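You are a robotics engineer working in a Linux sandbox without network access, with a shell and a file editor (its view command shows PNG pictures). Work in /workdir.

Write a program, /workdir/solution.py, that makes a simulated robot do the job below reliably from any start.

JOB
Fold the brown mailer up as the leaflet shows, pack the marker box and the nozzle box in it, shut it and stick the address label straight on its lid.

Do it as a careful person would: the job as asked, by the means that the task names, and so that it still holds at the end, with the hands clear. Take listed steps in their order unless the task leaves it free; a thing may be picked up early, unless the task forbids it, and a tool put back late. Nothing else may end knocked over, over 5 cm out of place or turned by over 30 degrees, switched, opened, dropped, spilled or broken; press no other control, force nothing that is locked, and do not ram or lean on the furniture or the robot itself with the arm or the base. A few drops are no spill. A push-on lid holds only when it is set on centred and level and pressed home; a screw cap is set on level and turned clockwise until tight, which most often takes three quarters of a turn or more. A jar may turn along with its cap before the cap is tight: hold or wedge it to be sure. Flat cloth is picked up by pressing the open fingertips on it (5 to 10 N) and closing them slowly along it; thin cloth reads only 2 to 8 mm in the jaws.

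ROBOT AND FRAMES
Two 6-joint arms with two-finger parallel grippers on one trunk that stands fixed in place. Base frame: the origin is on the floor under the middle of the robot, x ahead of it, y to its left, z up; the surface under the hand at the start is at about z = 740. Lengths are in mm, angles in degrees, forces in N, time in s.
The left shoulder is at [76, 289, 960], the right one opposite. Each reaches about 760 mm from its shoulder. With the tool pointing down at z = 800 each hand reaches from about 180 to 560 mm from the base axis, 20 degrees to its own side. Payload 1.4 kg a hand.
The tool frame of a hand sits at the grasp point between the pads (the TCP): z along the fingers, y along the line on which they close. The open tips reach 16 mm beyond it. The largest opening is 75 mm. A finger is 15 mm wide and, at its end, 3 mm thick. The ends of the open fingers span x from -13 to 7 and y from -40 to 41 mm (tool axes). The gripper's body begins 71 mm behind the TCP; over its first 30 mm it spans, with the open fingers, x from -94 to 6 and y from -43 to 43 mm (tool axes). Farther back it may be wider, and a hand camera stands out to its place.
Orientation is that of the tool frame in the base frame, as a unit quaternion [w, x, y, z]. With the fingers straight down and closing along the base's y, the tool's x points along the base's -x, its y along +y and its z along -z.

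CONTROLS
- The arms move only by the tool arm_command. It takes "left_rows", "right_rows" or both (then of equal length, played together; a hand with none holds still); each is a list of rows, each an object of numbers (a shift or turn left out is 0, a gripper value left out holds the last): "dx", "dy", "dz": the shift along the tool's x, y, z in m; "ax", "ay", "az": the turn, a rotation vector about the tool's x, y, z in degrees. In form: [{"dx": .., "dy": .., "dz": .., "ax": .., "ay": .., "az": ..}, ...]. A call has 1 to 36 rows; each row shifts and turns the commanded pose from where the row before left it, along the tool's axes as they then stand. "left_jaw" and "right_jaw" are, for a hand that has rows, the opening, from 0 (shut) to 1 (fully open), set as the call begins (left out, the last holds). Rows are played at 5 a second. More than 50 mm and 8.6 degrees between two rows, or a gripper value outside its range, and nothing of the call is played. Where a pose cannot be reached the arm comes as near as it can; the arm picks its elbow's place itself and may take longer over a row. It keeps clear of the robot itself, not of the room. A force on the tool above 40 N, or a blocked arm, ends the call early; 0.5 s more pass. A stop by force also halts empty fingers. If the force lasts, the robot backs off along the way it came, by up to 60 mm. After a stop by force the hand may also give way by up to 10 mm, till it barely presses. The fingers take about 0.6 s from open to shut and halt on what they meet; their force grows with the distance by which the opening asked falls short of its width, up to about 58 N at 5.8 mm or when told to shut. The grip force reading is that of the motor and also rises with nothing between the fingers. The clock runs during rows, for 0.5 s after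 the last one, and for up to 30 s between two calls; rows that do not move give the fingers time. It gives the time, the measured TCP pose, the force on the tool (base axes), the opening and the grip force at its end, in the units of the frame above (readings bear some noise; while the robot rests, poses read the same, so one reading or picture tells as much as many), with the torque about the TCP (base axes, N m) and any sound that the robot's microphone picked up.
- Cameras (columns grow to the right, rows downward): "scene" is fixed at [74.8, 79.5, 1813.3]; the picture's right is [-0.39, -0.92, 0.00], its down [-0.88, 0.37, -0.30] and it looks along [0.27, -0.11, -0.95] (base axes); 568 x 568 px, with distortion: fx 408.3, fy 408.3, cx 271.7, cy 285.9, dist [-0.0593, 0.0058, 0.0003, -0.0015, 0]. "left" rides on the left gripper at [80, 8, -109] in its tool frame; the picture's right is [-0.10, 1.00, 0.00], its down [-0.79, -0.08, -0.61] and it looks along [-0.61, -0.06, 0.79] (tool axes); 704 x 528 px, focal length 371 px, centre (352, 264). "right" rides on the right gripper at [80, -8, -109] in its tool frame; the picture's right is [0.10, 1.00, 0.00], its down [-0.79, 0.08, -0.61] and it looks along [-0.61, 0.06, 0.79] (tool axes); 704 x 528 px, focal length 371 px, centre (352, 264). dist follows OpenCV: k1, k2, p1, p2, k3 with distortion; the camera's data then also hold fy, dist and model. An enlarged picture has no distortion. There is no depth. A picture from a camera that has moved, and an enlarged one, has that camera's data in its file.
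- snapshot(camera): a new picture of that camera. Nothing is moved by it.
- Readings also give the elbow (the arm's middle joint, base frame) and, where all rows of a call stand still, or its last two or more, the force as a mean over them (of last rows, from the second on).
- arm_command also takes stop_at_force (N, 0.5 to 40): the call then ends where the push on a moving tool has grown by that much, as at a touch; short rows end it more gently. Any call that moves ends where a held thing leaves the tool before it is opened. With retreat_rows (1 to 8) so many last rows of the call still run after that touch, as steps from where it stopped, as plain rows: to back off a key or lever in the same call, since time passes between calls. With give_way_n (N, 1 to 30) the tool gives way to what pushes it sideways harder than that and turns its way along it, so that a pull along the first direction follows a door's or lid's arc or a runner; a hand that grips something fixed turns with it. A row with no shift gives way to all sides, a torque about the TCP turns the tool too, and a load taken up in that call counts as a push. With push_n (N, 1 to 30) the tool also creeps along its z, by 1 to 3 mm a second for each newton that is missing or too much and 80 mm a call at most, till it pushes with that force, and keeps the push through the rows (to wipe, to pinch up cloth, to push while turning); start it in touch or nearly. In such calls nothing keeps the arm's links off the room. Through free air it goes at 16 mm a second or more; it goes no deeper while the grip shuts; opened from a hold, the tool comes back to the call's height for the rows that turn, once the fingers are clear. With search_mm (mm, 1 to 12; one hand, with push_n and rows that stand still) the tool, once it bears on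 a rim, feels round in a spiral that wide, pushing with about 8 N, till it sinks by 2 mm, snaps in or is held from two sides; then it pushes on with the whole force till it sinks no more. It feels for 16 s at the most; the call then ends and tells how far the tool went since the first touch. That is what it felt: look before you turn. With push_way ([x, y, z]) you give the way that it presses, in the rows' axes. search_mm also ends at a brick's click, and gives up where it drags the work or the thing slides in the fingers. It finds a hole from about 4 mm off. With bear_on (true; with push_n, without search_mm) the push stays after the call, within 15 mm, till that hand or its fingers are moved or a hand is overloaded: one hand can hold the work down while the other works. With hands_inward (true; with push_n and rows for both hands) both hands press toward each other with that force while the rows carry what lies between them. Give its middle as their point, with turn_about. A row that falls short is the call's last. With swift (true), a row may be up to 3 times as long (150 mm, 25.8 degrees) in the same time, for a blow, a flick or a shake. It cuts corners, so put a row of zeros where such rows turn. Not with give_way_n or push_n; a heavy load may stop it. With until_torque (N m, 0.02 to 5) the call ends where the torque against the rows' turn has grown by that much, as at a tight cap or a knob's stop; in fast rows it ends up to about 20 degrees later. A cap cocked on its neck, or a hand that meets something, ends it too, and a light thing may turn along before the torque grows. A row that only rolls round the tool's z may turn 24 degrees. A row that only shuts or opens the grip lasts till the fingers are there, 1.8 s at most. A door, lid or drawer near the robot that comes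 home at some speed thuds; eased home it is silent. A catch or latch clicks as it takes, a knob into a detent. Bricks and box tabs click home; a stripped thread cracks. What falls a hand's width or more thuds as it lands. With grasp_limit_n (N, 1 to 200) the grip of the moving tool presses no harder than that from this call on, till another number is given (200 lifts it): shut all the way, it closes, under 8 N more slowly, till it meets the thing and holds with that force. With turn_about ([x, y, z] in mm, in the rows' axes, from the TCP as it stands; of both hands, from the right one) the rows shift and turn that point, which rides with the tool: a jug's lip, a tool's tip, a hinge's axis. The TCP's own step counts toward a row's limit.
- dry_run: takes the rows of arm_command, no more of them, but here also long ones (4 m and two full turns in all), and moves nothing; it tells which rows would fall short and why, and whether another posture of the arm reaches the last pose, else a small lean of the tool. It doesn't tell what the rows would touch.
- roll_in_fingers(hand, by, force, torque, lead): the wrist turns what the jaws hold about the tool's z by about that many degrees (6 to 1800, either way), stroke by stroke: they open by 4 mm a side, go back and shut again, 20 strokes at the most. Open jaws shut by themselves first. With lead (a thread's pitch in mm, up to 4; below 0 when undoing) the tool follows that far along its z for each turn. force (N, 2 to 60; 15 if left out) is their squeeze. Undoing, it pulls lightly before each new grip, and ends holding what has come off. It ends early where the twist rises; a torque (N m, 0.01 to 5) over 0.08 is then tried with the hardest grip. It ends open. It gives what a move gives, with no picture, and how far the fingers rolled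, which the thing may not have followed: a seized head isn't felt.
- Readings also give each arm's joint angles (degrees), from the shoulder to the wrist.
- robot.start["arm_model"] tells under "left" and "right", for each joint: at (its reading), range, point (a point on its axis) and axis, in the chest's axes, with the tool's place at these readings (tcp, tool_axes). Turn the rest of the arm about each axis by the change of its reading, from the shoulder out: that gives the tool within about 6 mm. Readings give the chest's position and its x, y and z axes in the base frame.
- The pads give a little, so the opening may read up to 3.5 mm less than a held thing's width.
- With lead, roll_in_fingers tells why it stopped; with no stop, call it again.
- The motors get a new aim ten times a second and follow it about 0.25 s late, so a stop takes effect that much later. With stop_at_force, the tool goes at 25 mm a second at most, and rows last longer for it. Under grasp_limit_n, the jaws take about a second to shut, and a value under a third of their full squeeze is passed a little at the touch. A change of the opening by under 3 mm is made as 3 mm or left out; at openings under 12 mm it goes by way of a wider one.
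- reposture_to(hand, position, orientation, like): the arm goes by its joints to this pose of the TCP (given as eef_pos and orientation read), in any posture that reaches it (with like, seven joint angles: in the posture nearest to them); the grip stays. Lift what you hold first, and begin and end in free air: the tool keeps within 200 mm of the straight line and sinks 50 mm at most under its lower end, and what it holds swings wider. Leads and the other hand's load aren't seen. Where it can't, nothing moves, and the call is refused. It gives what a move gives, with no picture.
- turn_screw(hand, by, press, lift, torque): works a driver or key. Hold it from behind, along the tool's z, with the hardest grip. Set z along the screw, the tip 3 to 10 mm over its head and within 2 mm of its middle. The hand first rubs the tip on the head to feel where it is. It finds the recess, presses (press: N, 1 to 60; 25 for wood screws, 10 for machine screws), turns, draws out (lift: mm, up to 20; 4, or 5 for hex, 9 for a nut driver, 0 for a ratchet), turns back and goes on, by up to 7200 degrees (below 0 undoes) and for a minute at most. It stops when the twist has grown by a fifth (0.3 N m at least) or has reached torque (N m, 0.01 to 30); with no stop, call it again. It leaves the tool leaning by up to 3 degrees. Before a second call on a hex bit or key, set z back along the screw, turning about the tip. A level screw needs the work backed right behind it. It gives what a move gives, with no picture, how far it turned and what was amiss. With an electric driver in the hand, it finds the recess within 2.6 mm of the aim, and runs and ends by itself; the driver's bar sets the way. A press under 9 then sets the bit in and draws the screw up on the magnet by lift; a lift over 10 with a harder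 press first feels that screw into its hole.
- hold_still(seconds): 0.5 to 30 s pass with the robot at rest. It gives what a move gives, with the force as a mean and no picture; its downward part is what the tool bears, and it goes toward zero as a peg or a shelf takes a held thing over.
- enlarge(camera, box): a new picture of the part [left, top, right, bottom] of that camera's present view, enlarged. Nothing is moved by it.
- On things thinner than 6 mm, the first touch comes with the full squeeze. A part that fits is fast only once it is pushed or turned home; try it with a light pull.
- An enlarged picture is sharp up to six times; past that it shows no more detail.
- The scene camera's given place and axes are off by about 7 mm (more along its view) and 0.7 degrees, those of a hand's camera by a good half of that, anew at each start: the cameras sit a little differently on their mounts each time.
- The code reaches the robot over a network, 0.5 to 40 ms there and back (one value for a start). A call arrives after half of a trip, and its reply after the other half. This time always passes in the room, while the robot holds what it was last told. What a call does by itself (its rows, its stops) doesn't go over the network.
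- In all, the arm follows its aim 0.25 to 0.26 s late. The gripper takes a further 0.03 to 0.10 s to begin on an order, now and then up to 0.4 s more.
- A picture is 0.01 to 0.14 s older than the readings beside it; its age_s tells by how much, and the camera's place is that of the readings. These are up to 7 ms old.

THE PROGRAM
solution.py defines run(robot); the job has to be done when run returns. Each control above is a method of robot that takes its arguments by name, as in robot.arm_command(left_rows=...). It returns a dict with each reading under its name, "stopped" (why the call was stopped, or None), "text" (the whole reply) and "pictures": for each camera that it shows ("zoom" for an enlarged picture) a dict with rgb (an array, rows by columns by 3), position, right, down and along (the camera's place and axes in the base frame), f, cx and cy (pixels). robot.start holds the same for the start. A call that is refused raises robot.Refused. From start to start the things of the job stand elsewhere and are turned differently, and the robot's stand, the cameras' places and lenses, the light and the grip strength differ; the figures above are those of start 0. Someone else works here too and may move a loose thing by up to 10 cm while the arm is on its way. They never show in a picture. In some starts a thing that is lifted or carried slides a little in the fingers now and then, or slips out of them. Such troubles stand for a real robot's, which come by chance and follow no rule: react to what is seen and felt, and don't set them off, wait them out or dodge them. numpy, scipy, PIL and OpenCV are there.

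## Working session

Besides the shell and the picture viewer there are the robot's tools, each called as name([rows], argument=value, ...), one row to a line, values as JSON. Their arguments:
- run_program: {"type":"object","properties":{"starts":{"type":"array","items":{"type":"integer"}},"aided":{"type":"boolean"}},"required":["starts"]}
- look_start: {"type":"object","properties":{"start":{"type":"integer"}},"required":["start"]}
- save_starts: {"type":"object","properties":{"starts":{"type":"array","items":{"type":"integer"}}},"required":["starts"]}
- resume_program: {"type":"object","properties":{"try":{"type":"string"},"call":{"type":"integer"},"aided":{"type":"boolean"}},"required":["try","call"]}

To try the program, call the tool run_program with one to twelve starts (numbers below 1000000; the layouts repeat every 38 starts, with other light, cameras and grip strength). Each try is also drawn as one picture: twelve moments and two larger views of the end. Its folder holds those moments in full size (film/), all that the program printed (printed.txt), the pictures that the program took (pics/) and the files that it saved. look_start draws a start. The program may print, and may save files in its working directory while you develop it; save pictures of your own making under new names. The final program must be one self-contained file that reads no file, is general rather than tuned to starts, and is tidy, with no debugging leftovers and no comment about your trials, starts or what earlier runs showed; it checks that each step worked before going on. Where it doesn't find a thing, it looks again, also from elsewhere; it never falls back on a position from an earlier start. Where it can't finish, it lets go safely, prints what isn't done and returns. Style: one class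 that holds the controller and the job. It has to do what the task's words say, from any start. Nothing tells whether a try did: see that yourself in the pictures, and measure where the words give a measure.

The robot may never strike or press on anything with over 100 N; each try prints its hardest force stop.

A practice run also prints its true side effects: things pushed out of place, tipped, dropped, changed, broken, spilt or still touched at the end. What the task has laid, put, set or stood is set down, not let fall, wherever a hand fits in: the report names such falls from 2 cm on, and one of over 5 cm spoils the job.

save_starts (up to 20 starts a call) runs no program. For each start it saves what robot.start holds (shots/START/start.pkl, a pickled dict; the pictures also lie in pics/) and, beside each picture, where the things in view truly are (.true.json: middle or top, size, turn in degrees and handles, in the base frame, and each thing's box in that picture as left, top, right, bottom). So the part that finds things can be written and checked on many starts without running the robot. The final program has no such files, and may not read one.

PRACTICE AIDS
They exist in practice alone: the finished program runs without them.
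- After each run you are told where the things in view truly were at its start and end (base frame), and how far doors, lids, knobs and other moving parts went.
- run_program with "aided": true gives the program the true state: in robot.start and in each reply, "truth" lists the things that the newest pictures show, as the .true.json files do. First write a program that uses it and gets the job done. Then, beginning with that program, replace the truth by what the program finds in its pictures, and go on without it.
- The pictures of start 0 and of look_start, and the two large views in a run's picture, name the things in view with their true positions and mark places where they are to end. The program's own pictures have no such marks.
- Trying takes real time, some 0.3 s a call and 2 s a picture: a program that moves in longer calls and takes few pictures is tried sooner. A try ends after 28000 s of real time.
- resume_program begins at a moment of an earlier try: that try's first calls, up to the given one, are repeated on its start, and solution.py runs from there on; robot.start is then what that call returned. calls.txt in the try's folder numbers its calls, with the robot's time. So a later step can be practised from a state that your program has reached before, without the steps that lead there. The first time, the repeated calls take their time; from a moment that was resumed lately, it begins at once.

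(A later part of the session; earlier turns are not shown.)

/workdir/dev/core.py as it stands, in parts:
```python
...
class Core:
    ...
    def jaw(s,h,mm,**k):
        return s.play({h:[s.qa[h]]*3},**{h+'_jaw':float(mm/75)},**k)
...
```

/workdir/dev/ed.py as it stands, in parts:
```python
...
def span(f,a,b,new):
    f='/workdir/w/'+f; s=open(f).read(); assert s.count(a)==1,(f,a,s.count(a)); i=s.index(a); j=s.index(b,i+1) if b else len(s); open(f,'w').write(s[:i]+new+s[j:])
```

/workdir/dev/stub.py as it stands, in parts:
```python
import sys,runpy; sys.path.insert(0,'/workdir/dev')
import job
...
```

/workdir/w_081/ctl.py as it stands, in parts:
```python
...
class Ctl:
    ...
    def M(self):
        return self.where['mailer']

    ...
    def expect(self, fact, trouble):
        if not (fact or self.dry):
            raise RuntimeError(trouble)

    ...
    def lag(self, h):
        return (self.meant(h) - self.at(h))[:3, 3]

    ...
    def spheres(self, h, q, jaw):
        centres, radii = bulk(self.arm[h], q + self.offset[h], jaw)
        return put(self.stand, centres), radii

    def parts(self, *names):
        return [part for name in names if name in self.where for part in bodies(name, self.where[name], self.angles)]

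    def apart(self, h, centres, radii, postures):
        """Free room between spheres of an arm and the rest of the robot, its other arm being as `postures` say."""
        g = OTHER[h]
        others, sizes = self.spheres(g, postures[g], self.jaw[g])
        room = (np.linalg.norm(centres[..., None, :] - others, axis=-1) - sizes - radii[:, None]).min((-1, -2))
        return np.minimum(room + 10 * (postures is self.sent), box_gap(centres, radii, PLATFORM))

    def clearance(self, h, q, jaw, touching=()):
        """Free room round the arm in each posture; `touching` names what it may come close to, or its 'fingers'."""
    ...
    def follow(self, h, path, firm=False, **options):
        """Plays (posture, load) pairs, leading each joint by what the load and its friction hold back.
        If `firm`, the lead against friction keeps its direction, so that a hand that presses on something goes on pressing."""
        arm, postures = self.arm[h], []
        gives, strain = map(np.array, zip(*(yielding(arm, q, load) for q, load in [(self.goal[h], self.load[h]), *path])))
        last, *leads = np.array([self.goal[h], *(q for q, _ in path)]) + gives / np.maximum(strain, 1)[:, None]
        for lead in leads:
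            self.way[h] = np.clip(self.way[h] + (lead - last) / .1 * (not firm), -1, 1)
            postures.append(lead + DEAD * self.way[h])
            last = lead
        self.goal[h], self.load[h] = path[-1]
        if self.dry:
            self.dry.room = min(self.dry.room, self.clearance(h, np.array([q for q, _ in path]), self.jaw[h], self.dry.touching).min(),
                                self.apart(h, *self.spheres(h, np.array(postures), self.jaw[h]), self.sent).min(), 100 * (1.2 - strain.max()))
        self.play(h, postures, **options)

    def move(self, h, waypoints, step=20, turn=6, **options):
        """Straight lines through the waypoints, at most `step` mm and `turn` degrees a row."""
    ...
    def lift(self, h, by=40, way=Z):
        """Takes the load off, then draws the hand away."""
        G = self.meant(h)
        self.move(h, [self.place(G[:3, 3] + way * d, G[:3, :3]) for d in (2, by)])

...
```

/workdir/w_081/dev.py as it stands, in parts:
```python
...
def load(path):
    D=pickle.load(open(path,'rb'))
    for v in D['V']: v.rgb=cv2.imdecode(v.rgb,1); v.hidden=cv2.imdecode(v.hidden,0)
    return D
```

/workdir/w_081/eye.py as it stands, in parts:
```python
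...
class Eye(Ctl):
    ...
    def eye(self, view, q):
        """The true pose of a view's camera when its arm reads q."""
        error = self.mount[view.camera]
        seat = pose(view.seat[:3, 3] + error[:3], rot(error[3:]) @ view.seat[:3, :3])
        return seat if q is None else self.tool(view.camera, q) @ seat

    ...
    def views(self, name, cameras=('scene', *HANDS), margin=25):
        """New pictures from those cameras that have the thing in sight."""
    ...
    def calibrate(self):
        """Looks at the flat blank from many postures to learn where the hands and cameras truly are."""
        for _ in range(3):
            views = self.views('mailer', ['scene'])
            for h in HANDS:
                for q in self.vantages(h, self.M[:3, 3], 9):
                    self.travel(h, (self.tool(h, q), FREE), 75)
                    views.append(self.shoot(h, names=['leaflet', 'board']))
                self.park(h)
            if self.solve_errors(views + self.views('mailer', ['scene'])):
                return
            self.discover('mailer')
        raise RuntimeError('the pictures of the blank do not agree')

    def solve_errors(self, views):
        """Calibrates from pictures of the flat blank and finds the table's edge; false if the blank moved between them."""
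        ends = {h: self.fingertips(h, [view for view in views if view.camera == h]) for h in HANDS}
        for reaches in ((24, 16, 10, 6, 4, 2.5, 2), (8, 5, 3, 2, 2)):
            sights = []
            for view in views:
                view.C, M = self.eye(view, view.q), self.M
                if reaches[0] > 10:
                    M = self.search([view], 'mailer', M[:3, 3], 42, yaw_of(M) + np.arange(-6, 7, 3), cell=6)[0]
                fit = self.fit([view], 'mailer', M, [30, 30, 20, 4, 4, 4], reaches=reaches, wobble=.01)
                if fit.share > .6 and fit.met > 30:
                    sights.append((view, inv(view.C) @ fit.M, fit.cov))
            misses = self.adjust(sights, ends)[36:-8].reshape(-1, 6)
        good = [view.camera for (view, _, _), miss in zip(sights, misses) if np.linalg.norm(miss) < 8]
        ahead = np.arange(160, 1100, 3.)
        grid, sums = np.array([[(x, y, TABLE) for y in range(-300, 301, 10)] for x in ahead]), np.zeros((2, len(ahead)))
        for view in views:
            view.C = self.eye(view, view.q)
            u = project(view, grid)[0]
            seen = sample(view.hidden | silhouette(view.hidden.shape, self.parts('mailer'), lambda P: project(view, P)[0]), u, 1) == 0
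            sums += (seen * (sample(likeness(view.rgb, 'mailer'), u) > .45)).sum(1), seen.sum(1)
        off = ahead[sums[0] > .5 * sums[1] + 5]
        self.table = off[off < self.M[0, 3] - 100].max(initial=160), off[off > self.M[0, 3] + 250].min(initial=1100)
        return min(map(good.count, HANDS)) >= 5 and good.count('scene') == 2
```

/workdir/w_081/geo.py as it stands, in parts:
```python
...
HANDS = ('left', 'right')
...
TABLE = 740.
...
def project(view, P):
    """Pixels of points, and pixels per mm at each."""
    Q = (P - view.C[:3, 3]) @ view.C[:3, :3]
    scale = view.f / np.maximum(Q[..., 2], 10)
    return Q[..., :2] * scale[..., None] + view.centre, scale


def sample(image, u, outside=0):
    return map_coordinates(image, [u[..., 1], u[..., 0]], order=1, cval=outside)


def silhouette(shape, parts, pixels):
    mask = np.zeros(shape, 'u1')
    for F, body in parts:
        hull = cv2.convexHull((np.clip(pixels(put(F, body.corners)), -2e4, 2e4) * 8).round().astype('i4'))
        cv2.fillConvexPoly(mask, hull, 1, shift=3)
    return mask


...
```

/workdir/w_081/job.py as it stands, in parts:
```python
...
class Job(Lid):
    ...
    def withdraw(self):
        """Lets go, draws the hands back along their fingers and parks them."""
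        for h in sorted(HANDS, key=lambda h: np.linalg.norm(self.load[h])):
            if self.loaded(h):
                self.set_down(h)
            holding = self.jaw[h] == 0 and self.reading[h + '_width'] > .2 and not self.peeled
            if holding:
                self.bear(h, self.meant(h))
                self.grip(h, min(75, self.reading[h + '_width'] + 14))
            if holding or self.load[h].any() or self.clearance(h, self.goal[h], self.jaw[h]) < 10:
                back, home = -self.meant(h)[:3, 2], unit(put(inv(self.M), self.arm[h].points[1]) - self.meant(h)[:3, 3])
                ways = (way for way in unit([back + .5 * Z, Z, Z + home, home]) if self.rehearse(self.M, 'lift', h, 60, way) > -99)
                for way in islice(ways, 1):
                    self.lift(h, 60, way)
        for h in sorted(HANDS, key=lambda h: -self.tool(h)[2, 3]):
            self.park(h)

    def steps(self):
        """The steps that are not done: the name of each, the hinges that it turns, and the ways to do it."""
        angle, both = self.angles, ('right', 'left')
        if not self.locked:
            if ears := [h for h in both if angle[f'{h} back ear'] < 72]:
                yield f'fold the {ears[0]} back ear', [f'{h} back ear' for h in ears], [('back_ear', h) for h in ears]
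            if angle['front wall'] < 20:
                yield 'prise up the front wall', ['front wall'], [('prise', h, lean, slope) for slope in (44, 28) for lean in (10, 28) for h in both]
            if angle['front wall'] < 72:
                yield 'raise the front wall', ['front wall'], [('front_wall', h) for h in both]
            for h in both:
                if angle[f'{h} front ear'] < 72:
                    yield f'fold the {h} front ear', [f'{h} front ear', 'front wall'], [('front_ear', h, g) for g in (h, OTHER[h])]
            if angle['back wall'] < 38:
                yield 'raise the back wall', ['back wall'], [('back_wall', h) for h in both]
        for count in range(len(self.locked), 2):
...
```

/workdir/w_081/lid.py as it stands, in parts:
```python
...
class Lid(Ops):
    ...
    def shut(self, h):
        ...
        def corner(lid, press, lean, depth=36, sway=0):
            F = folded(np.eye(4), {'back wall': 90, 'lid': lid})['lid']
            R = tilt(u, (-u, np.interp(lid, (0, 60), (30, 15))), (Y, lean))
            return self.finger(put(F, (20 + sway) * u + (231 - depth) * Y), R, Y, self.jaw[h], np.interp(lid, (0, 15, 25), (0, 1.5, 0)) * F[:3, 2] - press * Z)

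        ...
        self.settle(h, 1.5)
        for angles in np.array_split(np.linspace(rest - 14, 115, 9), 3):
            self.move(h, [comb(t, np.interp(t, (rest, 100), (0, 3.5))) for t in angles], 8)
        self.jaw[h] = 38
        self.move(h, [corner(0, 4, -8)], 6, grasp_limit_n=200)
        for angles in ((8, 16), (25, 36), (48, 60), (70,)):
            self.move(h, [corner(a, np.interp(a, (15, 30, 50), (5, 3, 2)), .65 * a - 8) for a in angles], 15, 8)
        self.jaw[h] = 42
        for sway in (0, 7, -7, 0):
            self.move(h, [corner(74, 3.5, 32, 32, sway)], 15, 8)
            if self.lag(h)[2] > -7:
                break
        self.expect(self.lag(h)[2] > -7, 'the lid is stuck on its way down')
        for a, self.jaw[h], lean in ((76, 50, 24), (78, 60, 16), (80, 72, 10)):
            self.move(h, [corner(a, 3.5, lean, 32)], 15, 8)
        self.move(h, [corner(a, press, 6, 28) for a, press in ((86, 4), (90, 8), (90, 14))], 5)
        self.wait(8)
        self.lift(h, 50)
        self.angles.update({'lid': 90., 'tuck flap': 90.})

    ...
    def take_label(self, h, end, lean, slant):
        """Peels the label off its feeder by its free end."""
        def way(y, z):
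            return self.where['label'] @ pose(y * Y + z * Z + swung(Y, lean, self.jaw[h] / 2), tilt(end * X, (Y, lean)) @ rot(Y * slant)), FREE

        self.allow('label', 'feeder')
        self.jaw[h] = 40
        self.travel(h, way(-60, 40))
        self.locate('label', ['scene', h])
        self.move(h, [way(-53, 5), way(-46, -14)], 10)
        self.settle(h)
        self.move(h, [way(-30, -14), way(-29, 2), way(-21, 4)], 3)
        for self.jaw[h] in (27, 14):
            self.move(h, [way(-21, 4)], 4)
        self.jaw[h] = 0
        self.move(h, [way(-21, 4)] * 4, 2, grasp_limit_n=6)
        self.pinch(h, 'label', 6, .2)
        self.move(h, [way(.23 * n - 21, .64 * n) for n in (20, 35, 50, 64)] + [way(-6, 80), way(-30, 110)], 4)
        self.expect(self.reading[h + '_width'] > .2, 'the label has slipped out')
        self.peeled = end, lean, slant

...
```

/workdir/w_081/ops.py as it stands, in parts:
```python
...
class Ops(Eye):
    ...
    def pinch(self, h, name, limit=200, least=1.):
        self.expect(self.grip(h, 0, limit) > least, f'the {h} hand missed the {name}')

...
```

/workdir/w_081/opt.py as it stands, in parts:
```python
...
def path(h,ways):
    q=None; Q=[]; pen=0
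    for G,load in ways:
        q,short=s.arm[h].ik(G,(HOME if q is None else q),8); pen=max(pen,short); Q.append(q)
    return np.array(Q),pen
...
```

```bash
cd /workdir; for k in 78 82 86 89 93 107 112 77 97; do echo "--- $k"; grep -E "heave|look.*swing|look.*side_wall" runs/081_start$k/log.txt | grep -E "look|heave 2[0-9][0-9]" | awk '/look/{print substr($0,1,150)} /heave/{l[$1]=$0; print substr($0,1,90)}' | grep -E "look|heave 27[0-9]|heave 26[6-9]" | head -22; done 2>/dev/null | head -120; grep -n "def heave" -A24 w/ops.py | cut -c1-60
```

```text
--- 78
  look 365 swing slr moved 1 M(395,-166,-95) err (0,-0,0.3) 0.93/273  0.1s
  look 379 swing slr moved 2 M(395,-164,-95) err (-2,-0,0.2) 0.86/216  0.2s
  look 393 swing slr moved 0 M(395,-168,-95) err (2,0,0.3) 0.80/179  0.1s
  look 416 swing slr moved 1 M(395,-166,-95) err (1,0,0.1) 0.86/306  0.2s
     424 heave 270 l at [-236.3   22.2    4.7] lag [1.6 1.8 0.9] w 0.0 lead 0.9 
     427 heave 272 l at [-221.3   19.    17.9] lag [8.5 3.8 5.8] w 0.0 lead 1.5 
     430 heave 275 l at [-148.6   10.5  101.3] lag [-5.1 -4.5 -7.3] w 0.0 lead 0.7 
     431 heave 277 l at [-154.6    9.4   98.9] lag [-5.7 -3.4 -7.4] w 13.9 lead 1.2 
     432 heave 277 l at [-162.     9.3   94.9] lag [-6.8 -3.3 -6.4] w 31.9 lead 1.1 
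     433 heave 277 l at [-169.4    8.7   91.8] lag [-7.9 -2.7 -6.4] w 49.9 lead 0.9 
     434 heave 278 l at [-74.5   7.6  81.9] lag [-2.8 -1.6 -2.6] w 49.9 lead 2.3 
  look 486 side_wall slr moved 0 M(396,-32,-84) err (1,1,-0.2) 0.91/268 lwt 87/81 liw 88/98 0.2s
     493 heave 270 r at [234.3  23.    6. ] lag [ 0.4  1.1 -0.3] w 0.0 lead 0.8 
     494 heave 272 r at [215.8  25.4  22.3] lag [-3.  -2.6  1.3] w 0.0 lead 1.2 
     497 heave 275 r at [151.3  13.7  99.8] lag [ 2.4 -7.7 -5.9] w 0.0 lead 0.9 
     498 heave 277 r at [155.9  12.6  97.2] lag [ 4.4 -6.6 -5.6] w 13.9 lead 1.1 
     499 heave 277 r at [164.6  13.2  93.9] lag [ 4.2 -7.2 -5.4] w 31.9 lead 1.0 
     500 heave 277 r at [173.2  13.1  90.7] lag [ 4.  -7.1 -5.3] w 49.9 lead 1.2 
     501 heave 278 r at [77.3  6.1 77.1] lag [ 0.  -0.1  2.1] w 49.9 lead 2.4 
--- 82
  look 370 swing slr moved 1 M(397,-120,-95) err (-0,1,0.4) 0.88/345  0.2s
  look 388 swing slr moved 1 M(396,-119,-95) err (-1,-0,0.1) 0.90/302  0.2s
  look 404 swing slr moved 0 M(396,-119,-95) err (-1,-0,0.1) 0.91/282  0.1s
  look 429 swing sr moved 0 M(395,-120,-95) err (0,0,0.6) 0.99/388  0.2s
     437 heave 270 l at [-236.2   22.8    4.6] lag [1.4 1.2 1. ] w 0.0 lead 0.7 
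     439 heave 272 l at [-220.8   20.8   20.5] lag [8.  2.  3.1] w 0.0 lead 1.2 
     442 heave 275 l at [-153.1   12.4   99.7] lag [-0.6 -6.4 -5.8] w 0.0 lead 1.2 
     443 heave 277 l at [-156.8   11.9   98.5] lag [-3.6 -5.9 -7. ] w 14.0 lead 1.2 
     444 heave 277 l at [-165.3   11.5   95.3] lag [-3.5 -5.5 -6.8] w 31.9 lead 1.1 
     445 heave 277 l at [-173.7   11.4   92.6] lag [-3.5 -5.4 -7.2] w 49.8 lead 1.0 
     446 heave 278 l at [-76.    4.8  79.1] lag [-1.3  1.2  0.1] w 49.8 lead 1.7 
  look 474 side_wall slr moved 1 M(402,-117,-99) err (0,-1,0.6) 0.94/247  0.2s
     481 heave 270 r at [235.6  21.5   5.2] lag [-0.9  2.5  0.4] w 0.0 lead 0.7 
     483 heave 272 r at [215.5  24.2  23.2] lag [-2.7 -1.4  0.5] w 0.0 lead 0.8 
     486 heave 275 r at [152.9  12.9 100.8] lag [ 0.9 -6.9 -6.9] w 0.0 lead 1.0 
     487 heave 277 r at [157.1  10.3  95.1] lag [ 3.2 -4.3 -3.5] w 14.0 lead 0.9 
     488 heave 277 r at [164.9  10.   91.5] lag [ 3.9 -4.  -3. ] w 31.9 lead 0.9 
     489 heave 277 r at [173.1   9.1  87.8] lag [ 4.1 -3.1 -2.4] w 49.8 lead 0.8 
     490 heave 278 r at [78.   4.8 78.8] lag [-0.6  1.2  0.5] w 49.8 lead 1.6 
--- 86
  look 325 swing slr moved 1 M(393,0,-89) err (0,-1,0.1) 0.97/379  0.2s
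  look 340 swing slr moved 0 M(393,0,-89) err (-0,-0,0.1) 0.87/269  0.2s
  look 374 swing slr moved 1 M(393,0,-89) err (-1,-0,-0.1) 0.89/252  0.2s
  look 397 swing slr moved 1 M(393,0,-90) err (0,-1,0.6) 0.98/430  0.2s
     405 heave 270 l at [-236.5   20.9    6.2] lag [ 1.8  3.1 -0.5] w 0.0 lead 1.4 
     407 heave 272 l at [-221.    19.5   22.6] lag [8.2 3.3 1.1] w 0.0 lead 1.2 
     410 heave 275 l at [-152.    10.6  102. ] lag [-1.8 -4.6 -8.1] w 0.0 lead 1.1 
     411 heave 277 l at [-156.3    9.8   98.8] lag [-4.  -3.8 -7.3] w 14.1 lead 1.2 
     412 heave 277 l at [-165.     9.1   95.8] lag [-3.8 -3.1 -7.3] w 31.9 lead 0.9 
     413 heave 277 l at [-173.3    8.4   90.2] lag [-4.  -2.4 -4.8] w 49.8 lead 1.1 
     414 heave 278 l at [-75.9   7.2  83.2] lag [-1.4 -1.2 -4. ] w 49.8 lead 1.9 
  look 468 side_wall slr moved 1 M(394,31,-90) err (-1,-1,-0.3) 0.97/351 lwt 92/85 liw 88/93 0.2s
     474 heave 270 r at [235.5  21.    3.8] lag [-0.8  3.   1.9] w 0.0 lead 0.7 
     477 heave 272 r at [215.8  25.8  24.2] lag [-3.  -3.  -0.6] w 0.0 lead 0.8 
     480 heave 275 r at [149.7  12.4 102.9] lag [ 4.1 -6.4 -8.9] w 0.0 lead 0.9 
     481 heave 277 r at [155.1  10.5  99.1] lag [ 5.2 -4.5 -7.6] w 14.1 lead 1.3 
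     482 heave 277 r at [163.1  10.   95. ] lag [ 5.7 -4.  -6.5] w 31.9 lead 1.1 
     483 heave 277 r at [171.7  10.1  92.1] lag [ 5.5 -4.1 -6.6] w 49.8 lead 0.9 
     484 heave 278 r at [76.   7.3 78.7] lag [ 1.3 -1.3  0.5] w 49.8 lead 1.5 
--- 89
  look 332 swing slr moved 1 M(393,45,-89) err (-1,0,1.1) 0.95/358 fw 75/81 0.2s
  look 346 swing slr moved 0 M(393,45,-89) err (-1,0,1.0) 0.92/272 fw 75/81 0.2s
  look 377 swing slr moved 1 M(393,45,-90) err (-1,1,0.9) 0.90/262 fw 75/81 0.2s
  look 404 swing slr moved 0 M(394,46,-90) err (-2,0,0.8) 0.82/348 fw 75/81 0.2s
     414 heave 270 l at [-234.5   21.1    3.3] lag [-0.2  2.9  2.4] w 0.0 lead 0.5 
     417 heave 272 l at [-219.8   20.4   20.1] lag [7.  2.4 3.6] w 0.0 lead 1.1 
     420 heave 275 l at [-152.8   12.5  101.5] lag [-1.  -6.5 -7.6] w 0.0 lead 1.1 
     421 heave 277 l at [-159.5   10.2   94.6] lag [-0.8 -4.2 -3.1] w 13.9 lead 1.0 
     422 heave 277 l at [-165.7    9.8   90.8] lag [-3.1 -3.8 -2.3] w 31.9 lead 0.9 
     423 heave 277 l at [-174.1    8.5   88. ] lag [-3.2 -2.5 -2.6] w 49.9 lead 1.4 
     424 heave 278 l at [-75.1   7.5  79.7] lag [-2.2 -1.5 -0.4] w 49.9 lead 2.4 
  look 479 side_wall slr moved 1 M(408,45,-70) err (-2,-0,-0.2) 0.92/266  0.1s
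     485 heave 270 r at [235.7  21.9   4.4] lag [-1.   2.1  1.2] w 0.0 lead 1.0 
     488 heave 272 r at [215.4  23.6  22.9] lag [-2.6 -0.7  0.8] w 0.0 lead 1.0 
     491 heave 275 r at [152.3  12.9 101.6] lag [ 1.5 -6.9 -7.6] w 0.0 lead 0.9 
     492 heave 277 r at [155.7  11.3  98.8] lag [ 4.6 -5.3 -7.2] w 13.9 lead 1.1 
     493 heave 277 r at [165.6   9.4  93.6] lag [ 3.2 -3.4 -5.1] w 31.9 lead 0.9 
     494 heave 277 r at [173.3   8.7  89.5] lag [ 3.9 -2.7 -4.1] w 49.9 lead 0.9 
     495 heave 278 r at [77.   5.4 76.7] lag [0.3 0.6 2.5] w 49.9 lead 2.0 
--- 93
  look 351 swing slr moved 1 M(382,-61,-90) err (0,1,0.4) 0.95/398  0.2s
  look 369 swing slr moved 2 M(381,-61,-89) err (0,0,0.5) 0.85/302  0.1s
  look 386 swing slr moved 1 M(382,-60,-90) err (-1,1,0.4) 0.89/286  0.2s
  look 413 swing slr moved 1 M(382,-60,-89) err (-1,-0,0.5) 0.95/475  0.2s
     423 heave 270 l at [-236.5   21.5    6.1] lag [ 1.7  2.5 -0.4] w 0.0 lead 1.1 
     426 heave 272 l at [-221.1   19.1   21.1] lag [8.3 3.7 2.5] w 0.0 lead 2.1 
     429 heave 275 l at [-151.3   13.3  102.7] lag [-2.5 -7.3 -8.8] w 0.0 lead 1.2 
     430 heave 277 l at [-155.3   11.6  100.6] lag [-5.1 -5.6 -9. ] w 14.0 lead 1.5 
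     431 heave 277 l at [-164.2   11.    96.8] lag [-4.6 -5.  -8.4] w 32.0 lead 1.3 
     432 heave 277 l at [-173.3    9.6   93.5] lag [-3.9 -3.6 -8. ] w 49.8 lead 1.3 
     433 heave 278 l at [-74.1   9.4  84.1] lag [-3.2 -3.4 -4.9] w 50.0 lead 1.6 
  look 487 side_wall slr moved 1 M(395,-1,-90) err (-1,-1,0.4) 0.96/285  0.1s
     494 heave 270 r at [235.2  22.2   4.8] lag [-0.5  1.8  0.8] w 0.0 lead 0.8 
     499 heave 272 r at [216.8  23.8  23.4] lag [-4.  -1.   0.3] w 0.0 lead 1.0 
     502 heave 275 r at [150.4  13.7 102.5] lag [ 3.3 -7.7 -8.5] w 0.0 lead 0.9 
     503 heave 277 r at [154.9  10.6  99. ] lag [ 5.4 -4.6 -7.4] w 14.0 lead 0.7 
     504 heave 277 r at [163.8   9.9  94.9] lag [ 5.  -3.9 -6.4] w 32.0 lead 1.2 
     505 heave 277 r at [171.4   9.6  90.6] lag [ 5.9 -3.6 -5.1] w 49.8 lead 1.0 
     506 heave 278 r at [77.   7.1 79.2] lag [ 0.3 -1.1  0. ] w 50.0 lead 2.1 
--- 107
  look 325 swing slr moved 1 M(408,-91,-95) err (-2,1,0.1) 0.93/356  0.2s
  look 340 swing slr moved 1 M(408,-91,-95) err (-1,0,-0.2) 0.85/269  0.1s
  look 358 swing slr moved 1 M(408,-91,-95) err (-1,0,-0.1) 0.79/267  0.2s
  look 384 swing slr moved 1 M(408,-91,-95) err (-1,1,0.0) 0.89/411  0.1s
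     391 heave 270 l at [-236.8   24.2    4.8] lag [ 2.1 -0.2  0.9] w 0.0 lead 0.8 
     393 heave 272 l at [-221.2   21.5   20. ] lag [8.4 1.3 3.7] w 0.0 lead 1.2 
     396 heave 275 l at [-150.6   13.8  101.4] lag [-3.2 -7.8 -7.4] w 0.0 lead 1.0 
     397 heave 277 l at [-154.9   11.7   99.4] lag [-5.4 -5.7 -7.9] w 13.9 lead 1.2 
     398 heave 277 l at [-162.6   11.5   96.7] lag [-6.2 -5.5 -8.2] w 31.9 lead 1.0 
     399 heave 277 l at [-172.1   10.6   92.5] lag [-5.1 -4.6 -7. ] w 49.9 lead 1.2 
     400 heave 278 l at [-78.3   6.5  77.7] lag [ 1.  -0.5  1.6] w 49.9 lead 1.6 
  look 446 side_wall sr moved 0 M(393,-1,-90) err (0,0,0.4) 0.73/159  0.1s
     455 heave 270 r at [234.9  20.9   6.2] lag [-0.2  3.1 -0.5] w 0.0 lead 1.0 
     457 heave 272 r at [215.3  24.8  24.9] lag [-2.5 -2.  -1.2] w 0.0 lead 0.7 
     460 heave 275 r at [150.3  16.1 105.3] lag [  3.5 -10.1 -11.4] w 0.0 lead 1.0 
     461 heave 277 r at [154.   14.6 103.6] lag [  6.4  -8.6 -12. ] w 13.9 lead 1.2 
     462 heave 277 r at [163.1  12.7  98.7] lag [  5.7  -6.7 -10.2] w 31.9 lead 0.9 
     463 heave 277 r at [171.7  11.7  92.2] lag [ 5.5 -5.7 -6.8] w 49.9 lead 1.0 
     464 heave 278 r at [78.3  6.8 79.5] lag [-1.  -0.8 -0.2] w 49.9 lead 1.5 
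256:    def heave(self, h):
257-        """Slips a finger under a side wall while the ot
258-        g = OTHER[h]
259-        u, held = SIDE[h] * X, self.meant(g)
260-        hinge, raised = 93.2 * u + MID * Z, pose(held[:3
261-
262-        def rising(a, force=1.5, off=O):
263-            lean = np.interp(a, (10, 60), (32, 20))
264-            p = hinge + swung(u, a, 135) + swung(u, max(
265-            return self.wall_finger(h, p + off, np.inter
266-
267-        self.jaw[h] = 0
268-        self.travel(h, rising(10, 0, 24 * u + 35 * Z))
269-        self.bear(g, raised, high=38)
270-        self.move(h, [rising(10, 0, 18 * u)], 8)
271-        self.settle(h, 1.5)
272-        self.move(h, [rising(10, 0), rising(18, .5)], 6)
273-        self.bear(g, held)
274-        self.bear(g, held, -8 * Z)
275-        self.move(h, [rising(a) for a in np.linspace(24,
276-        for self.jaw[h] in (14, 32, 50):
277-            self.move(h, [rising(60)] * 2, 8)
278-        self.move(h, [rising(a) for a in (70, 80, 90)] +
279-                  [self.wall_finger(h, hinge + 65 * Z - 
280-
```

```bash
cd /workdir; ls -la /tmp/prof.pkl; cat > t/edge3.py <<'E'
import pickle,numpy as np
D=pickle.load(open('/tmp/prof.pkl','rb'))
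for run,(ahead,sums,Mx,old,true) in D.items():
    m=sums[0]/(sums[1]+3)
    on=np.median(m[(ahead>Mx-100)&(ahead<Mx+250)&(sums[1]>5)])
    out=[]
    for thr in (-.012,(on-.03)/2,(on-.026)/2):
        w=sums[0]-thr*sums[1]; w=w/(sums[1]+10)
        c=np.r_[0,np.cumsum(w)][:-1]
        f=ahead[ahead<Mx-100][c[ahead<Mx-100].argmin()]; b=ahead[ahead>Mx+250][c[ahead>Mx+250].argmax()]
        out.append((int(f),int(b)))
    print(run,'Mx %d on %.3f'%(Mx,on),'old',np.array(old).astype(int),'true',np.round(true),out)
E
python t/edge3.py
```

```text
-rw-r--r-- 1 agent agent 169818 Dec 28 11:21 /tmp/prof.pkl
076_start38 Mx 393 on 0.015 old [223 835] true [217. 817.] [(226, 826), (229, 823), (229, 823)]
076_start39 Mx 478 on -0.008 old [376 967] true [356. 962.] [(376, 952), (376, 961), (376, 958)]
076_start40 Mx 383 on 0.011 old [ 196 1090] true [215. 650.] [(205, 805), (205, 802), (208, 802)]
076_start42 Mx 277 on 0.023 old [ 160 1100] true [ 96. 594.] [(175, 775), (175, 772), (175, 772)]
076_start44 Mx 451 on 0.014 old [ 259 1100] true [ 252. 1077.] [(265, 1099), (265, 886), (265, 880)]
076_start48 Mx 370 on 0.019 old [217 847] true [214. 646.] [(220, 823), (223, 820), (223, 820)]
076_start57 Mx 424 on 0.022 old [ 259 1100] true [259. 868.] [(265, 871), (268, 868), (268, 865)]
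076_start62 Mx 449 on 0.018 old [ 307 1100] true [303. 924.] [(310, 931), (334, 922), (337, 922)]
076_start63 Mx 470 on 0.017 old [358 988] true [361. 964.] [(370, 976), (370, 970), (370, 970)]
076_start73 Mx 399 on 0.015 old [205 808] true [214. 811.] [(208, 808), (211, 808), (211, 808)]
081_start100 Mx 452 on 0.025 old [ 160 1045] true [303. 924.] [(313, 931), (337, 922), (337, 922)]
081_start101 Mx 470 on 0.017 old [ 358 1100] true [361. 964.] [(370, 985), (370, 976), (370, 973)]
081_start107 Mx 326 on 0.018 old [ 160 1054] true [245. 584.] [(172, 772), (178, 769), (178, 769)]
081_start108 Mx 288 on 0.016 old [ 160 1100] true [221. 545.] [(169, 1099), (169, 931), (169, 775)]
081_start112 Mx 450 on 0.017 old [ 265 1100] true [260. 869.] [(271, 874), (271, 868), (271, 868)]
081_start77 Mx 479 on 0.014 old [364 985] true [356. 962.] [(379, 967), (379, 967), (379, 967)]
081_start78 Mx 383 on 0.014 old [ 160 1100] true [215. 650.] [(205, 1093), (205, 802), (205, 799)]
081_start82 Mx 451 on 0.001 old [262 892] true [ 252. 1077.] [(271, 865), (160, 865), (268, 865)]
081_start86 Mx 370 on 0.016 old [211 820] true [214. 646.] [(220, 817), (220, 817), (220, 817)]
081_start89 Mx 285 on 0.007 old [160 913] true [110. 764.] [(166, 781), (169, 778), (172, 778)]
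081_start93 Mx 473 on 0.005 old [310 934] true [312. 912.] [(316, 916), (316, 916), (316, 916)]
081_start97 Mx 358 on 0.011 old [ 253 1090] true [264. 867.] [(256, 853), (256, 853), (256, 853)]
```

```bash
cd /workdir; for k in 77 78 82 86 89 93 107 112; do echo "--- $k"; grep -E "^ +[0-9]+ shut " runs/081_start$k/log.txt | tail -n +9 | cut -c1-100 | head -14; done | head -100
```

```text
--- 77
     656 shut 140 l at [-22.4 -19.   92.1] lag [  2.4  -8.2 -10.7] w 38.5 lead 2.8 
     657 shut 143 l at [-20.5 -20.5  90.8] lag [  0.4 -15.1 -12.7] w 41.1 lead 5.1 
     658 shut 143 l at [-21.4 -20.8  91.2] lag [ -5.6 -14.8 -13.1] w 40.7 lead 4.1 
     659 shut 143 l at [-21.9 -20.5  88.3] lag [  8.9 -15.  -10.2] w 41.1 lead 4.9 
     660 shut 143 l at [-20.5 -22.1  88.6] lag [  0.5 -13.4 -10.5] w 41.1 lead 4.9 
--- 78
     732 shut 140 r at [ 20.5 -28.3  81.7] lag [-0.5  1.  -0.3] w 38.4 lead 1.7 
     733 shut 143 r at [ 18.9 -35.6  75.1] lag [1.2 0.1 3. ] w 40.9 lead 3.7 
     734 shut 148 r at [ 18.7 -38.6  74.8] lag [ 1.3 -2.7  1.7] w 49.9 lead 4.9 
     735 shut 148 r at [ 19.2 -45.5  75.4] lag [ 0.8 -2.5  0.3] w 60.1 lead 4.3 
     736 shut 148 r at [ 20.  -53.5  71.5] lag [ 0.  -1.7  3.5] w 72.2 lead 4.0 
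     737 shut 149 r at [ 22.3 -67.2  57.6] lag [-2.3  6.3  6.5] w 72.2 lead 6.8 
--- 82
     693 shut 140 r at [ 20.5 -24.3  86.8] lag [-0.5 -2.9 -5.4] w 38.4 lead 1.9 
     694 shut 143 r at [ 19.8 -34.7  75.3] lag [ 0.2 -0.9  2.7] w 40.6 lead 4.2 
     695 shut 148 r at [ 19.6 -39.2  75.2] lag [ 0.4 -2.1  1.2] w 49.8 lead 4.5 
     696 shut 148 r at [ 19.  -43.   75.1] lag [ 1.  -4.9  0.7] w 60.2 lead 4.1 
     697 shut 148 r at [ 19.1 -51.   72.9] lag [ 0.9 -4.2  2.2] w 72.2 lead 3.8 
     698 shut 149 r at [ 21.5 -63.4  57.5] lag [-1.5  2.5  6.7] w 72.5 lead 6.6 
--- 86
     714 shut 140 r at [ 19.9 -19.5  93. ] lag [  0.1  -7.8 -11.7] w 38.4 lead 2.0 
     715 shut 143 r at [ 19.5 -30.6  80.6] lag [ 0.6 -4.9 -2.5] w 40.7 lead 3.6 
     716 shut 148 r at [ 18.5 -38.4  75.4] lag [ 1.5 -2.9  1.1] w 51.7 lead 3.6 
     717 shut 148 r at [ 18.9 -41.9  76.3] lag [ 1.1 -6.1 -0.6] w 60.0 lead 3.6 
     718 shut 148 r at [ 19.  -48.3  75. ] lag [ 1.  -6.9  0.1] w 72.2 lead 4.0 
     719 shut 149 r at [ 22.3 -63.2  57.1] lag [-2.3  2.3  7.1] w 72.2 lead 6.2 
--- 89
     722 shut 140 r at [ 20.3 -22.   90.4] lag [-0.3 -5.2 -9.1] w 38.1 lead 2.2 
     723 shut 143 r at [ 19.7 -33.7  78.5] lag [ 0.3 -1.8 -0.5] w 39.7 lead 3.9 
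     724 shut 148 r at [ 20.2 -41.3  75.7] lag [-0.2 -0.   0.7] w 50.2 lead 3.5 
     725 shut 148 r at [ 20.2 -45.5  76.7] lag [-0.2 -2.5 -1. ] w 60.5 lead 3.2 
     726 shut 148 r at [ 20.  -50.8  75.8] lag [-0.  -4.3 -0.7] w 72.5 lead 3.5 
     727 shut 149 r at [ 23.5 -67.9  56.8] lag [-3.5  7.   7.4] w 72.5 lead 6.1 
--- 93
     690 shut 140 r at [ 20.8 -17.5  94.8] lag [ -0.8  -9.8 -13.4] w 38.2 lead 2.5 
     691 shut 143 r at [ 21.2 -30.9  81.4] lag [-1.1 -4.7 -3.3] w 40.5 lead 3.6 
     692 shut 148 r at [ 21.  -39.1  77.8] lag [-1.  -2.2 -1.4] w 50.5 lead 2.6 
     693 shut 148 r at [ 21.5 -41.5  79.3] lag [-1.5 -6.5 -3.6] w 60.5 lead 3.3 
     694 shut 148 r at [ 21.9 -47.8  77.3] lag [-1.9 -7.4 -2.2] w 71.8 lead 2.9 
     695 shut 149 r at [ 26.2 -65.7  56.9] lag [-6.2  4.8  7.2] w 71.8 lead 6.0 
--- 107
     665 shut 140 r at [ 21.8 -21.1  89.9] lag [-1.8 -6.2 -8.5] w 38.4 lead 2.2 
     666 shut 143 r at [ 21.4 -30.3  80.4] lag [-1.4 -5.2 -2.3] w 40.8 lead 4.3 
     667 shut 148 r at [ 22.1 -37.5  76.9] lag [-2.1 -3.8 -0.4] w 50.2 lead 3.7 
     668 shut 148 r at [ 21.6 -40.6  77.8] lag [-1.6 -7.4 -2.1] w 60.5 lead 3.4 
     669 shut 148 r at [ 21.5 -45.4  78.1] lag [-1.5 -9.8 -3. ] w 72.5 lead 3.2 
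     670 shut 149 r at [ 25.1 -62.2  58.1] lag [-5.1  1.3  6. ] w 72.5 lead 5.5 
--- 112
     733 shut 140 l at [-19.8 -22.5  85.4] lag [-0.3 -4.7 -4. ] w 38.4 lead 2.4 
     734 shut 143 l at [-18.7 -30.3  77.3] lag [-1.3 -5.2  0.8] w 40.6 lead 3.3 
     735 shut 148 l at [-17.9 -37.   74.3] lag [-2.2 -4.3  2.2] w 50.2 lead 3.1 
     736 shut 148 l at [-17.4 -41.5  75.6] lag [-2.6 -6.5  0.1] w 60.4 lead 3.2 
     737 shut 148 l at [-16.7 -46.5  75.6] lag [-3.3 -8.6 -0.5] w 72.6 lead 3.2 
     738 shut 149 l at [-21.4 -61.6  58.7] lag [1.4 0.7 5.5] w 72.8 lead 4.9 
```

```bash
cd /workdir; grep -h "look" runs/081_start*/log.txt runs/076_start*/log.txt | python3 -c "
import sys,re,collections
D=collections.defaultdict(list)
for l in sys.stdin:
    m=re.findall(r'(\d\.\d\d)/(\d+)',l); t=l.split()
    if m and t[0]=='look': D[t[2]].append((float(m[-1][0]),int(m[-1][1])))
for k,v in D.items(): v.sort(); print(k,len(v),v[:9])
"; for k in 107 112 93; do grep -E "grip.* r 0|take_label" runs/081_start$k/log.txt | tail -12 | cut -c1-110; echo; done
```

```text
hold 183 [(0.0, 0), (0.08, 22), (0.43, 3), (0.46, 152), (0.48, 157), (0.51, 180), (0.55, 215), (0.57, 226), (0.59, 192)]
peel 44 [(0.59, 152), (0.66, 131), (0.75, 158), (0.8, 172), (0.82, 139), (0.82, 150), (0.83, 211), (0.84, 151), (0.84, 207)]
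fold 63 [(0.7, 229), (0.76, 221), (0.78, 145), (0.78, 220), (0.8, 226), (0.82, 231), (0.83, 214), (0.83, 217), (0.83, 252)]
step 400 [(0.0, 0), (0.0, 0), (0.0, 0), (0.0, 0), (0.0, 0), (0.0, 0), (0.0, 0), (0.0, 0), (0.0, 0)]
take 108 [(0.75, 272), (0.76, 281), (0.77, 237), (0.8, 266), (0.81, 322), (0.82, 143), (0.83, 288), (0.84, 133), (0.84, 295)]
front_ear 38 [(0.76, 177), (0.83, 278), (0.84, 347), (0.84, 379), (0.85, 332), (0.85, 385), (0.86, 382), (0.87, 332), (0.88, 343)]
swing 78 [(0.0, 0), (0.66, 278), (0.71, 247), (0.72, 187), (0.73, 192), (0.77, 221), (0.79, 234), (0.79, 249), (0.79, 267)]
back_wall 56 [(0.75, 211), (0.78, 175), (0.8, 180), (0.81, 179), (0.81, 208), (0.81, 247), (0.83, 195), (0.85, 223), (0.85, 258)]
side_wall 17 [(0.73, 159), (0.77, 178), (0.81, 236), (0.85, 224), (0.87, 249), (0.91, 268), (0.92, 266), (0.93, 316), (0.94, 247)]
stow 31 [(0.56, 140), (0.67, 183), (0.69, 246), (0.7, 158), (0.79, 123), (0.79, 221), (0.81, 291), (0.81, 310), (0.82, 187)]
wing 26 [(0.54, 205), (0.61, 266), (0.61, 270), (0.63, 242), (0.63, 257), (0.63, 259), (0.63, 268), (0.64, 259), (0.65, 271)]
crease 13 [(0.61, 261), (0.67, 257), (0.68, 206), (0.68, 234), (0.7, 301), (0.72, 308), (0.73, 454), (0.75, 251), (0.76, 404)]
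shut 15 [(0.7, 285), (0.72, 348), (0.73, 166), (0.77, 311), (0.77, 321), (0.78, 211), (0.84, 399), (0.86, 216), (0.86, 266)]
lay_label 8 [(0.87, 314), (0.9, 384), (0.91, 244), (0.94, 230), (0.94, 241), (0.96, 293), (0.97, 460), (0.97, 468)]
dab 8 [(0.83, 279), (0.85, 208), (0.91, 360), (0.96, 297), (0.96, 314), (0.99, 146), (0.99, 358), (0.99, 396)]
  grip 364 r 0 -> 2.2 
  grip 387 r 0 -> 2.2 
  grip 433 r 0 -> 2.6 
  grip 571 r 0 -> 2.6 
  grip 616 r 0 -> 2.4 
  grip 637 r 0 -> 2.6 
     684 take_label 177 r at [ 376.5 -143.7   77.9] lag [ 1.9  0.4 -0.5] w 40.1 lead 1.3 
     689 take_label 179 r at [ 389.1 -119.9   95.8] lag [-1.2 -0.3 -0.4] w 40.1 lead 1.5 
     690 take_label 181 r at [ 387.7 -124.    90.1] lag [-1.2  0.4 -0.1] w 26.9 lead 1.0 
     691 take_label 181 r at [ 384.8 -128.3   83.4] lag [0.3 1.2 1.3] w 13.9 lead 1.4 
     692 take_label 183 r at [ 382.3 -131.    78.1] lag [1.3 0.3 0.9] w 0.2 lead 1.0 
  grip 693 r 0 -> 0.2 

  grip 314 r 0 -> 2.4 
  grip 378 r 0 -> 2.0 
  grip 392 r 0 -> 2.0 
  grip 410 r 0 -> 2.0 
  grip 435 r 0 -> 2.0 
  grip 688 r 0 -> 2.2 
     752 take_label 177 r at [382.9 -86.4  76.3] lag [0.1 1.  1.1] w 39.8 lead 1.5 
     757 take_label 179 r at [390.4 -63.   92.5] lag [-1.5  1.8  2.9] w 39.8 lead 0.7 
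     758 take_label 181 r at [387.4 -68.1  87.1] lag [0.7 3.3 3. ] w 26.8 lead 0.7 
     759 take_label 181 r at [386.8 -70.2  81.8] lag [0.3 1.8 2.9] w 14.0 lead 0.6 
     760 take_label 183 r at [385.7 -74.   77.9] lag [0.5 1.7 1.1] w 0.2 lead 1.0 
  grip 761 r 0 -> 0.2 

  grip 357 r 0 -> 2.0 
  grip 374 r 0 -> 2.0 
  grip 392 r 0 -> 2.0 
  grip 419 r 0 -> 2.0 
  grip 473 r 0 -> 2.8 
  grip 663 r 0 -> 2.2 
     709 take_label 177 r at [385.9 125.8  77.1] lag [-1.8  1.3  0.3] w 39.5 lead 1.8 
     714 take_label 179 r at [383.8 149.7  94.6] lag [-2.2  2.3  0.8] w 39.5 lead 1.1 
     715 take_label 181 r at [383.5 146.   89.4] lag [-1.5  2.4  0.7] w 26.5 lead 1.7 
     716 take_label 181 r at [382.7 141.9  84.2] lag [-0.3  2.7  0.5] w 13.5 lead 1.6 
     717 take_label 183 r at [382.7 142.3  85.2] lag [ 0.1 -1.7 -6.2] w 0.2 lead 1.5 
  grip 718 r 0 -> 0.2 
```

```bash
cd /workdir; cat > /tmp/e.py <<'E'
import sys; sys.path.insert(0,'/workdir/dev'); from ed import *
sub('lid.py',"self.pinch(h, 'label', 6, .2)","self.pinch(h, 'label', 6, 0)")
sub('lid.py',"self.expect(self.reading[h + '_width'] > .2, 'the label has slipped out')","self.expect(self.reading[h + '_width'] > 0, 'the label has slipped out')")
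sub('job.py',"self.reading[h + '_width'] > .2 and not self.peeled","self.reading[h + '_width'] > 0 and not self.peeled")
sub('job.py',"yield 'prise up the front wall', ['front wall'], [","yield 'prise up the front wall', [], [")
# table edge
span('eye.py',"        ahead = np.arange(160, 1100, 3.)","        return min(map(good.count","        self.find_table(views)\n")
sub('eye.py',"        return min(map(good.count, HANDS)) >= 5 and good.count('scene') == 2",'''        return min(map(good.count, HANDS)) >= 5 and good.count('scene') == 2

    def find_table(self, views):
        """Finds the table's front and back edge, where its grey gives way to the redder floor."""
        ahead = np.arange(160, 1100, 3.)
        grid, green, count = np.array([[(x, y, TABLE) for y in range(-300, 301, 10)] for x in ahead]), 0, 0
        for view in views:
            view.C = self.eye(view, view.q)
            u = project(view, grid)[0]
            seen = sample(view.hidden | silhouette(view.hidden.shape, self.parts('mailer', 'leaflet'), lambda P: project(view, P)[0]), u, 1) == 0
            r, g, b = (sample(view.rgb[..., c].astype('f4'), u) for c in range(3))
            green, count = green + (seen * np.clip((g - r) / (r + g + b + 40), -.03, .03)).sum(1), count + seen.sum(1)
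        front, back = ahead < self.M[0, 3] - 100, ahead > self.M[0, 3] + 250
        least = min(-.012, (np.median((green / (count + 3))[~front & ~back]) - .03) / 2)
        sums = np.r_[0, np.cumsum((green - least * count) / (count + 10))[:-1]]
        self.table = ahead[sums[front].argmin()], ahead[back][sums[back].argmax()]''')
sub('eye.py','"""Calibrates from pictures of the flat blank and finds the table\'s edge; false if the blank moved between them."""','"""Calibrates from pictures of the flat blank; false if the blank moved between them."""')
sub('eye.py',"        self.find_table(views)\n","")
sub('eye.py',"""            if self.solve_errors(views + self.views('mailer', ['scene'])):
                return
""","""            if self.solve_errors(views + self.views('mailer', ['scene'])):
                self.find_table(views)
                return
""")
# shut
sub('lid.py',"""        for sway in (0, 7, -7, 0):
            self.move(h, [corner(74, 3.5, 32, 32, sway)], 15, 8)
            if self.lag(h)[2] > -7:
                break
        self.expect(self.lag(h)[2] > -7, 'the lid is stuck on its way down')
        for a, self.jaw[h], lean in ((76, 50, 24), (78, 60, 16), (80, 72, 10)):
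            self.move(h, [corner(a, 3.5, lean, 32)], 15, 8)
        self.move(h, [corner(a, press, 6, 28) for a, press in ((86, 4), (90, 8), (90, 14))], 5)
""","""        for sway, press in ((0, 3.5), (7, 5.5), (-7, 7.5), (0, 9)):
            self.move(h, [corner(74, press, 32, 32, sway)], 15, 8)
            if self.lag(h)[2] > -7:
                break
        if not self.dry and self.lag(h)[2] <= -7:
            self.jaw[h] = 75
            self.move(h, [corner(62, 0, 24, 32), corner(45, 0, 15, 32)], 8, 4)
            self.lift(h, 70)
            raise RuntimeError('the lid is stuck on its way down')
        for a, self.jaw[h], lean in ((76, 50, 24), (78, 60, 16), (80, 72, 10)):
            self.move(h, [corner(a, press, lean, 32)], 15, 8)
        self.move(h, [corner(a, max(press, more), 6, 28) for a, more in ((86, 4), (90, 8), (90, 14))], 5)
""")
# planner
sub('ctl.py',"""            self.dry.room = min(self.dry.room, self.clearance(h, np.array([q for q, _ in path]), self.jaw[h], self.dry.touching).min(),
                                self.apart(h, *self.spheres(h, np.array(postures), self.jaw[h]), self.sent).min(), 100 * (1.2 - strain.max()))
""","""            apart = self.apart(h, *self.spheres(h, np.array(postures), self.jaw[h]), self.sent).min()
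            self.dry.room = min(self.dry.room, apart, 4 * apart, 100 * (1.2 - strain.max()),
                                self.clearance(h, np.array([q for q, _ in path]), self.jaw[h], self.dry.touching).min())
""")
E
python /tmp/e.py; sed -n '/def solve_errors/,$p' w/eye.py; cat t/plan.py; awk '/^== 4/,0' runs/081_start108/log.txt | head -5; t/log.sh 081 108 | cut -c1-700
```

```text
    def solve_errors(self, views):
        """Calibrates from pictures of the flat blank; false if the blank moved between them."""
        ends = {h: self.fingertips(h, [view for view in views if view.camera == h]) for h in HANDS}
        for reaches in ((24, 16, 10, 6, 4, 2.5, 2), (8, 5, 3, 2, 2)):
            sights = []
            for view in views:
                view.C, M = self.eye(view, view.q), self.M
                if reaches[0] > 10:
                    M = self.search([view], 'mailer', M[:3, 3], 42, yaw_of(M) + np.arange(-6, 7, 3), cell=6)[0]
                fit = self.fit([view], 'mailer', M, [30, 30, 20, 4, 4, 4], reaches=reaches, wobble=.01)
                if fit.share > .6 and fit.met > 30:
                    sights.append((view, inv(view.C) @ fit.M, fit.cov))
            misses = self.adjust(sights, ends)[36:-8].reshape(-1, 6)
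        good = [view.camera for (view, _, _), miss in zip(sights, misses) if np.linalg.norm(miss) < 8]
        return min(map(good.count, HANDS)) >= 5 and good.count('scene') == 2

    def find_table(self, views):
        """Finds the table's front and back edge, where its grey gives way to the redder floor."""
        ahead = np.arange(160, 1100, 3.)
        grid, green, count = np.array([[(x, y, TABLE) for y in range(-300, 301, 10)] for x in ahead]), 0, 0
        for view in views:
            view.C = self.eye(view, view.q)
            u = project(view, grid)[0]
            seen = sample(view.hidden | silhouette(view.hidden.shape, self.parts('mailer', 'leaflet'), lambda P: project(view, P)[0]), u, 1) == 0
            r, g, b = (sample(view.rgb[..., c].astype('f4'), u) for c in range(3))
            green, count = green + (seen * np.clip((g - r) / (r + g + b + 40), -.03, .03)).sum(1), count + seen.sum(1)
        front, back = ahead < self.M[0, 3] - 100, ahead > self.M[0, 3] + 250
        least = min(-.012, (np.median((green / (count + 3))[~front & ~back]) - .03) / 2)
        sums = np.r_[0, np.cumsum((green - least * count) / (count + 10))[:-1]]
        self.table = ahead[sums[front].argmin()], ahead[back][sums[back].argmax()]
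import sys,json; sys.path.insert(0,'/workdir/w')
from stub import *
from job import *
def truth(i):
    D={}
    for c in ('scene','left','right'):
        for t in json.load(open(f'/workdir/shots/{i}/pics/000_{c}.true.json'))['things']: D[t['name']]=t
    return D
class J(Job):
    def look(s,*a): return 0
    def locate(s,*a): pass
    def inspect(s,*a): pass
    def settle(s,*a): pass
    def expect(s,f,t):
        if 'place' in t or 'way' in t: super().expect(f,t)
    def joints(s,h): return s.goal[h] if hasattr(s,'log') else super().joints(h)
    def play(s,h,p,**k): s.sent[h]=p[-1]; s.reading={**s.reading,h+'_width':max(s.jaw[h],2)}
    def call(s,*a,**k): pass
    def arrange(s,ways,*t):
        w=super().arrange(ways,*t); mv=w[0] in('carry','drag'); k=0 if mv else ways.index(w)
        s.log.append('[%s %s %d,%d,%d]'%(w[0][0]+w[2][0],''.join(x[0] for x in w[3].split())+str(w[5]) if w[0]=='carry' else w[3],*w[1][:2,3],round(yaw_of(w[1]))) if mv else ''.join(x[0] for x in w[0].split('_'))+(str(k) if k else '')+(str(w[3][1:]).replace(' ','') if w[0]=='pack' and any(w[3][2:]) else '')); return w
    def step(s,name,hinges,ways):
        import io,contextlib
        o=io.StringIO()
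        with contextlib.redirect_stdout(o): a=super().step(name,hinges,ways)
        if o.getvalue(): raise RuntimeError(o.getvalue().strip())
        return a
def setup(k):
    r=Stub(k); s=J(r); s.log=[]; T=truth(k); W=pickle.load(open(f'/tmp/ov{k}.pkl','rb'))[1]
    f=lambda n,dy,z: flat(*T[n]['centre'][:2],T[n]['yaw']+dy,z)
    s.where={'mailer':f('brown mailer',0,740)}; m=s.M[:2,3]
    s.where['leaflet']=W.get('leaflet',flat(m[0]+200,m[1]+370,-90))
    for n in BOXES: s.where[n]=f(n,90,758)
    s.where['board']=between(*(s.where[n] for n in BOXES),.5); s.where['board'][2,3]=744
    s.where['label']=s.where['feeder']=f('address label',0,815) if 'address label' in T else flat(380,-400,-90,815)
    s.table=(min(pickle.load(open('/workdir/t/edges.pkl','rb'))[k][0],m[0]-104),1100)
    for h in HANDS: s.park(h)
    return s
if __name__=='__main__':
  for k in map(int,sys.argv[1:]):
    t=time.time(); s=setup(k); o='(%d,%d,%d)'%(*s.M[:2,3],yaw_of(s.M))
    try: s.work()
    except RuntimeError as e: s.log.append(f'FAIL {e}')
    print(k,o,' '.join(s.log),'%.0fs'%(time.time()-t),flush=True)
--- 108

57 t=117 | way back_ear left | slr mv2 M(287,-222,-81) err (1,-1,-0.9) 0.90/368 0.90/367 rbe 0/0 lbe 83/?
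103 t=189 | way carry (335,-105,-115) right left back ear [-0. -1. -0.] 10 | sr mv4 M(333,-108,-114) err (1,3,-0.2) 0.92/350 
123 t=221 | way back_ear right | sr mv3 M(333,-108,-114) err (1,2,-0.2) 0.92/344 0.92/343 rbe 85/85
174 t=299 | way carry (365,-150,-105) right left back ear [-0. -1. -0.] 10 | sr mv3 M(362,-151,-104) err (2,1,-0.4) 0.94/377 
192 t=330 | way prise right 28 28 | >> 202 right hand out of reach, approached as far as the arm can: row 1 (row 1: the arm would meet the robot's body; short by 11.0 | T: the right arm was stopped: out of reach. | >> 206 right hand out of reach, approached as far as the arm can: row 1 (row 1: the arm would meet the robot's body; short by 5.0  | T: the right arm was stopped: out of reach. | >> 207 right hand out of reach, approached as far as the arm can: row 2 (row 2: the arm would meet the robot's body; short by 18.0 | T: the right arm was stopped: out of reach. | >> 208 right hand out of reach, approached as far as the arm can: row 2 (row 2: the arm would meet the robot's body; short by 1
```

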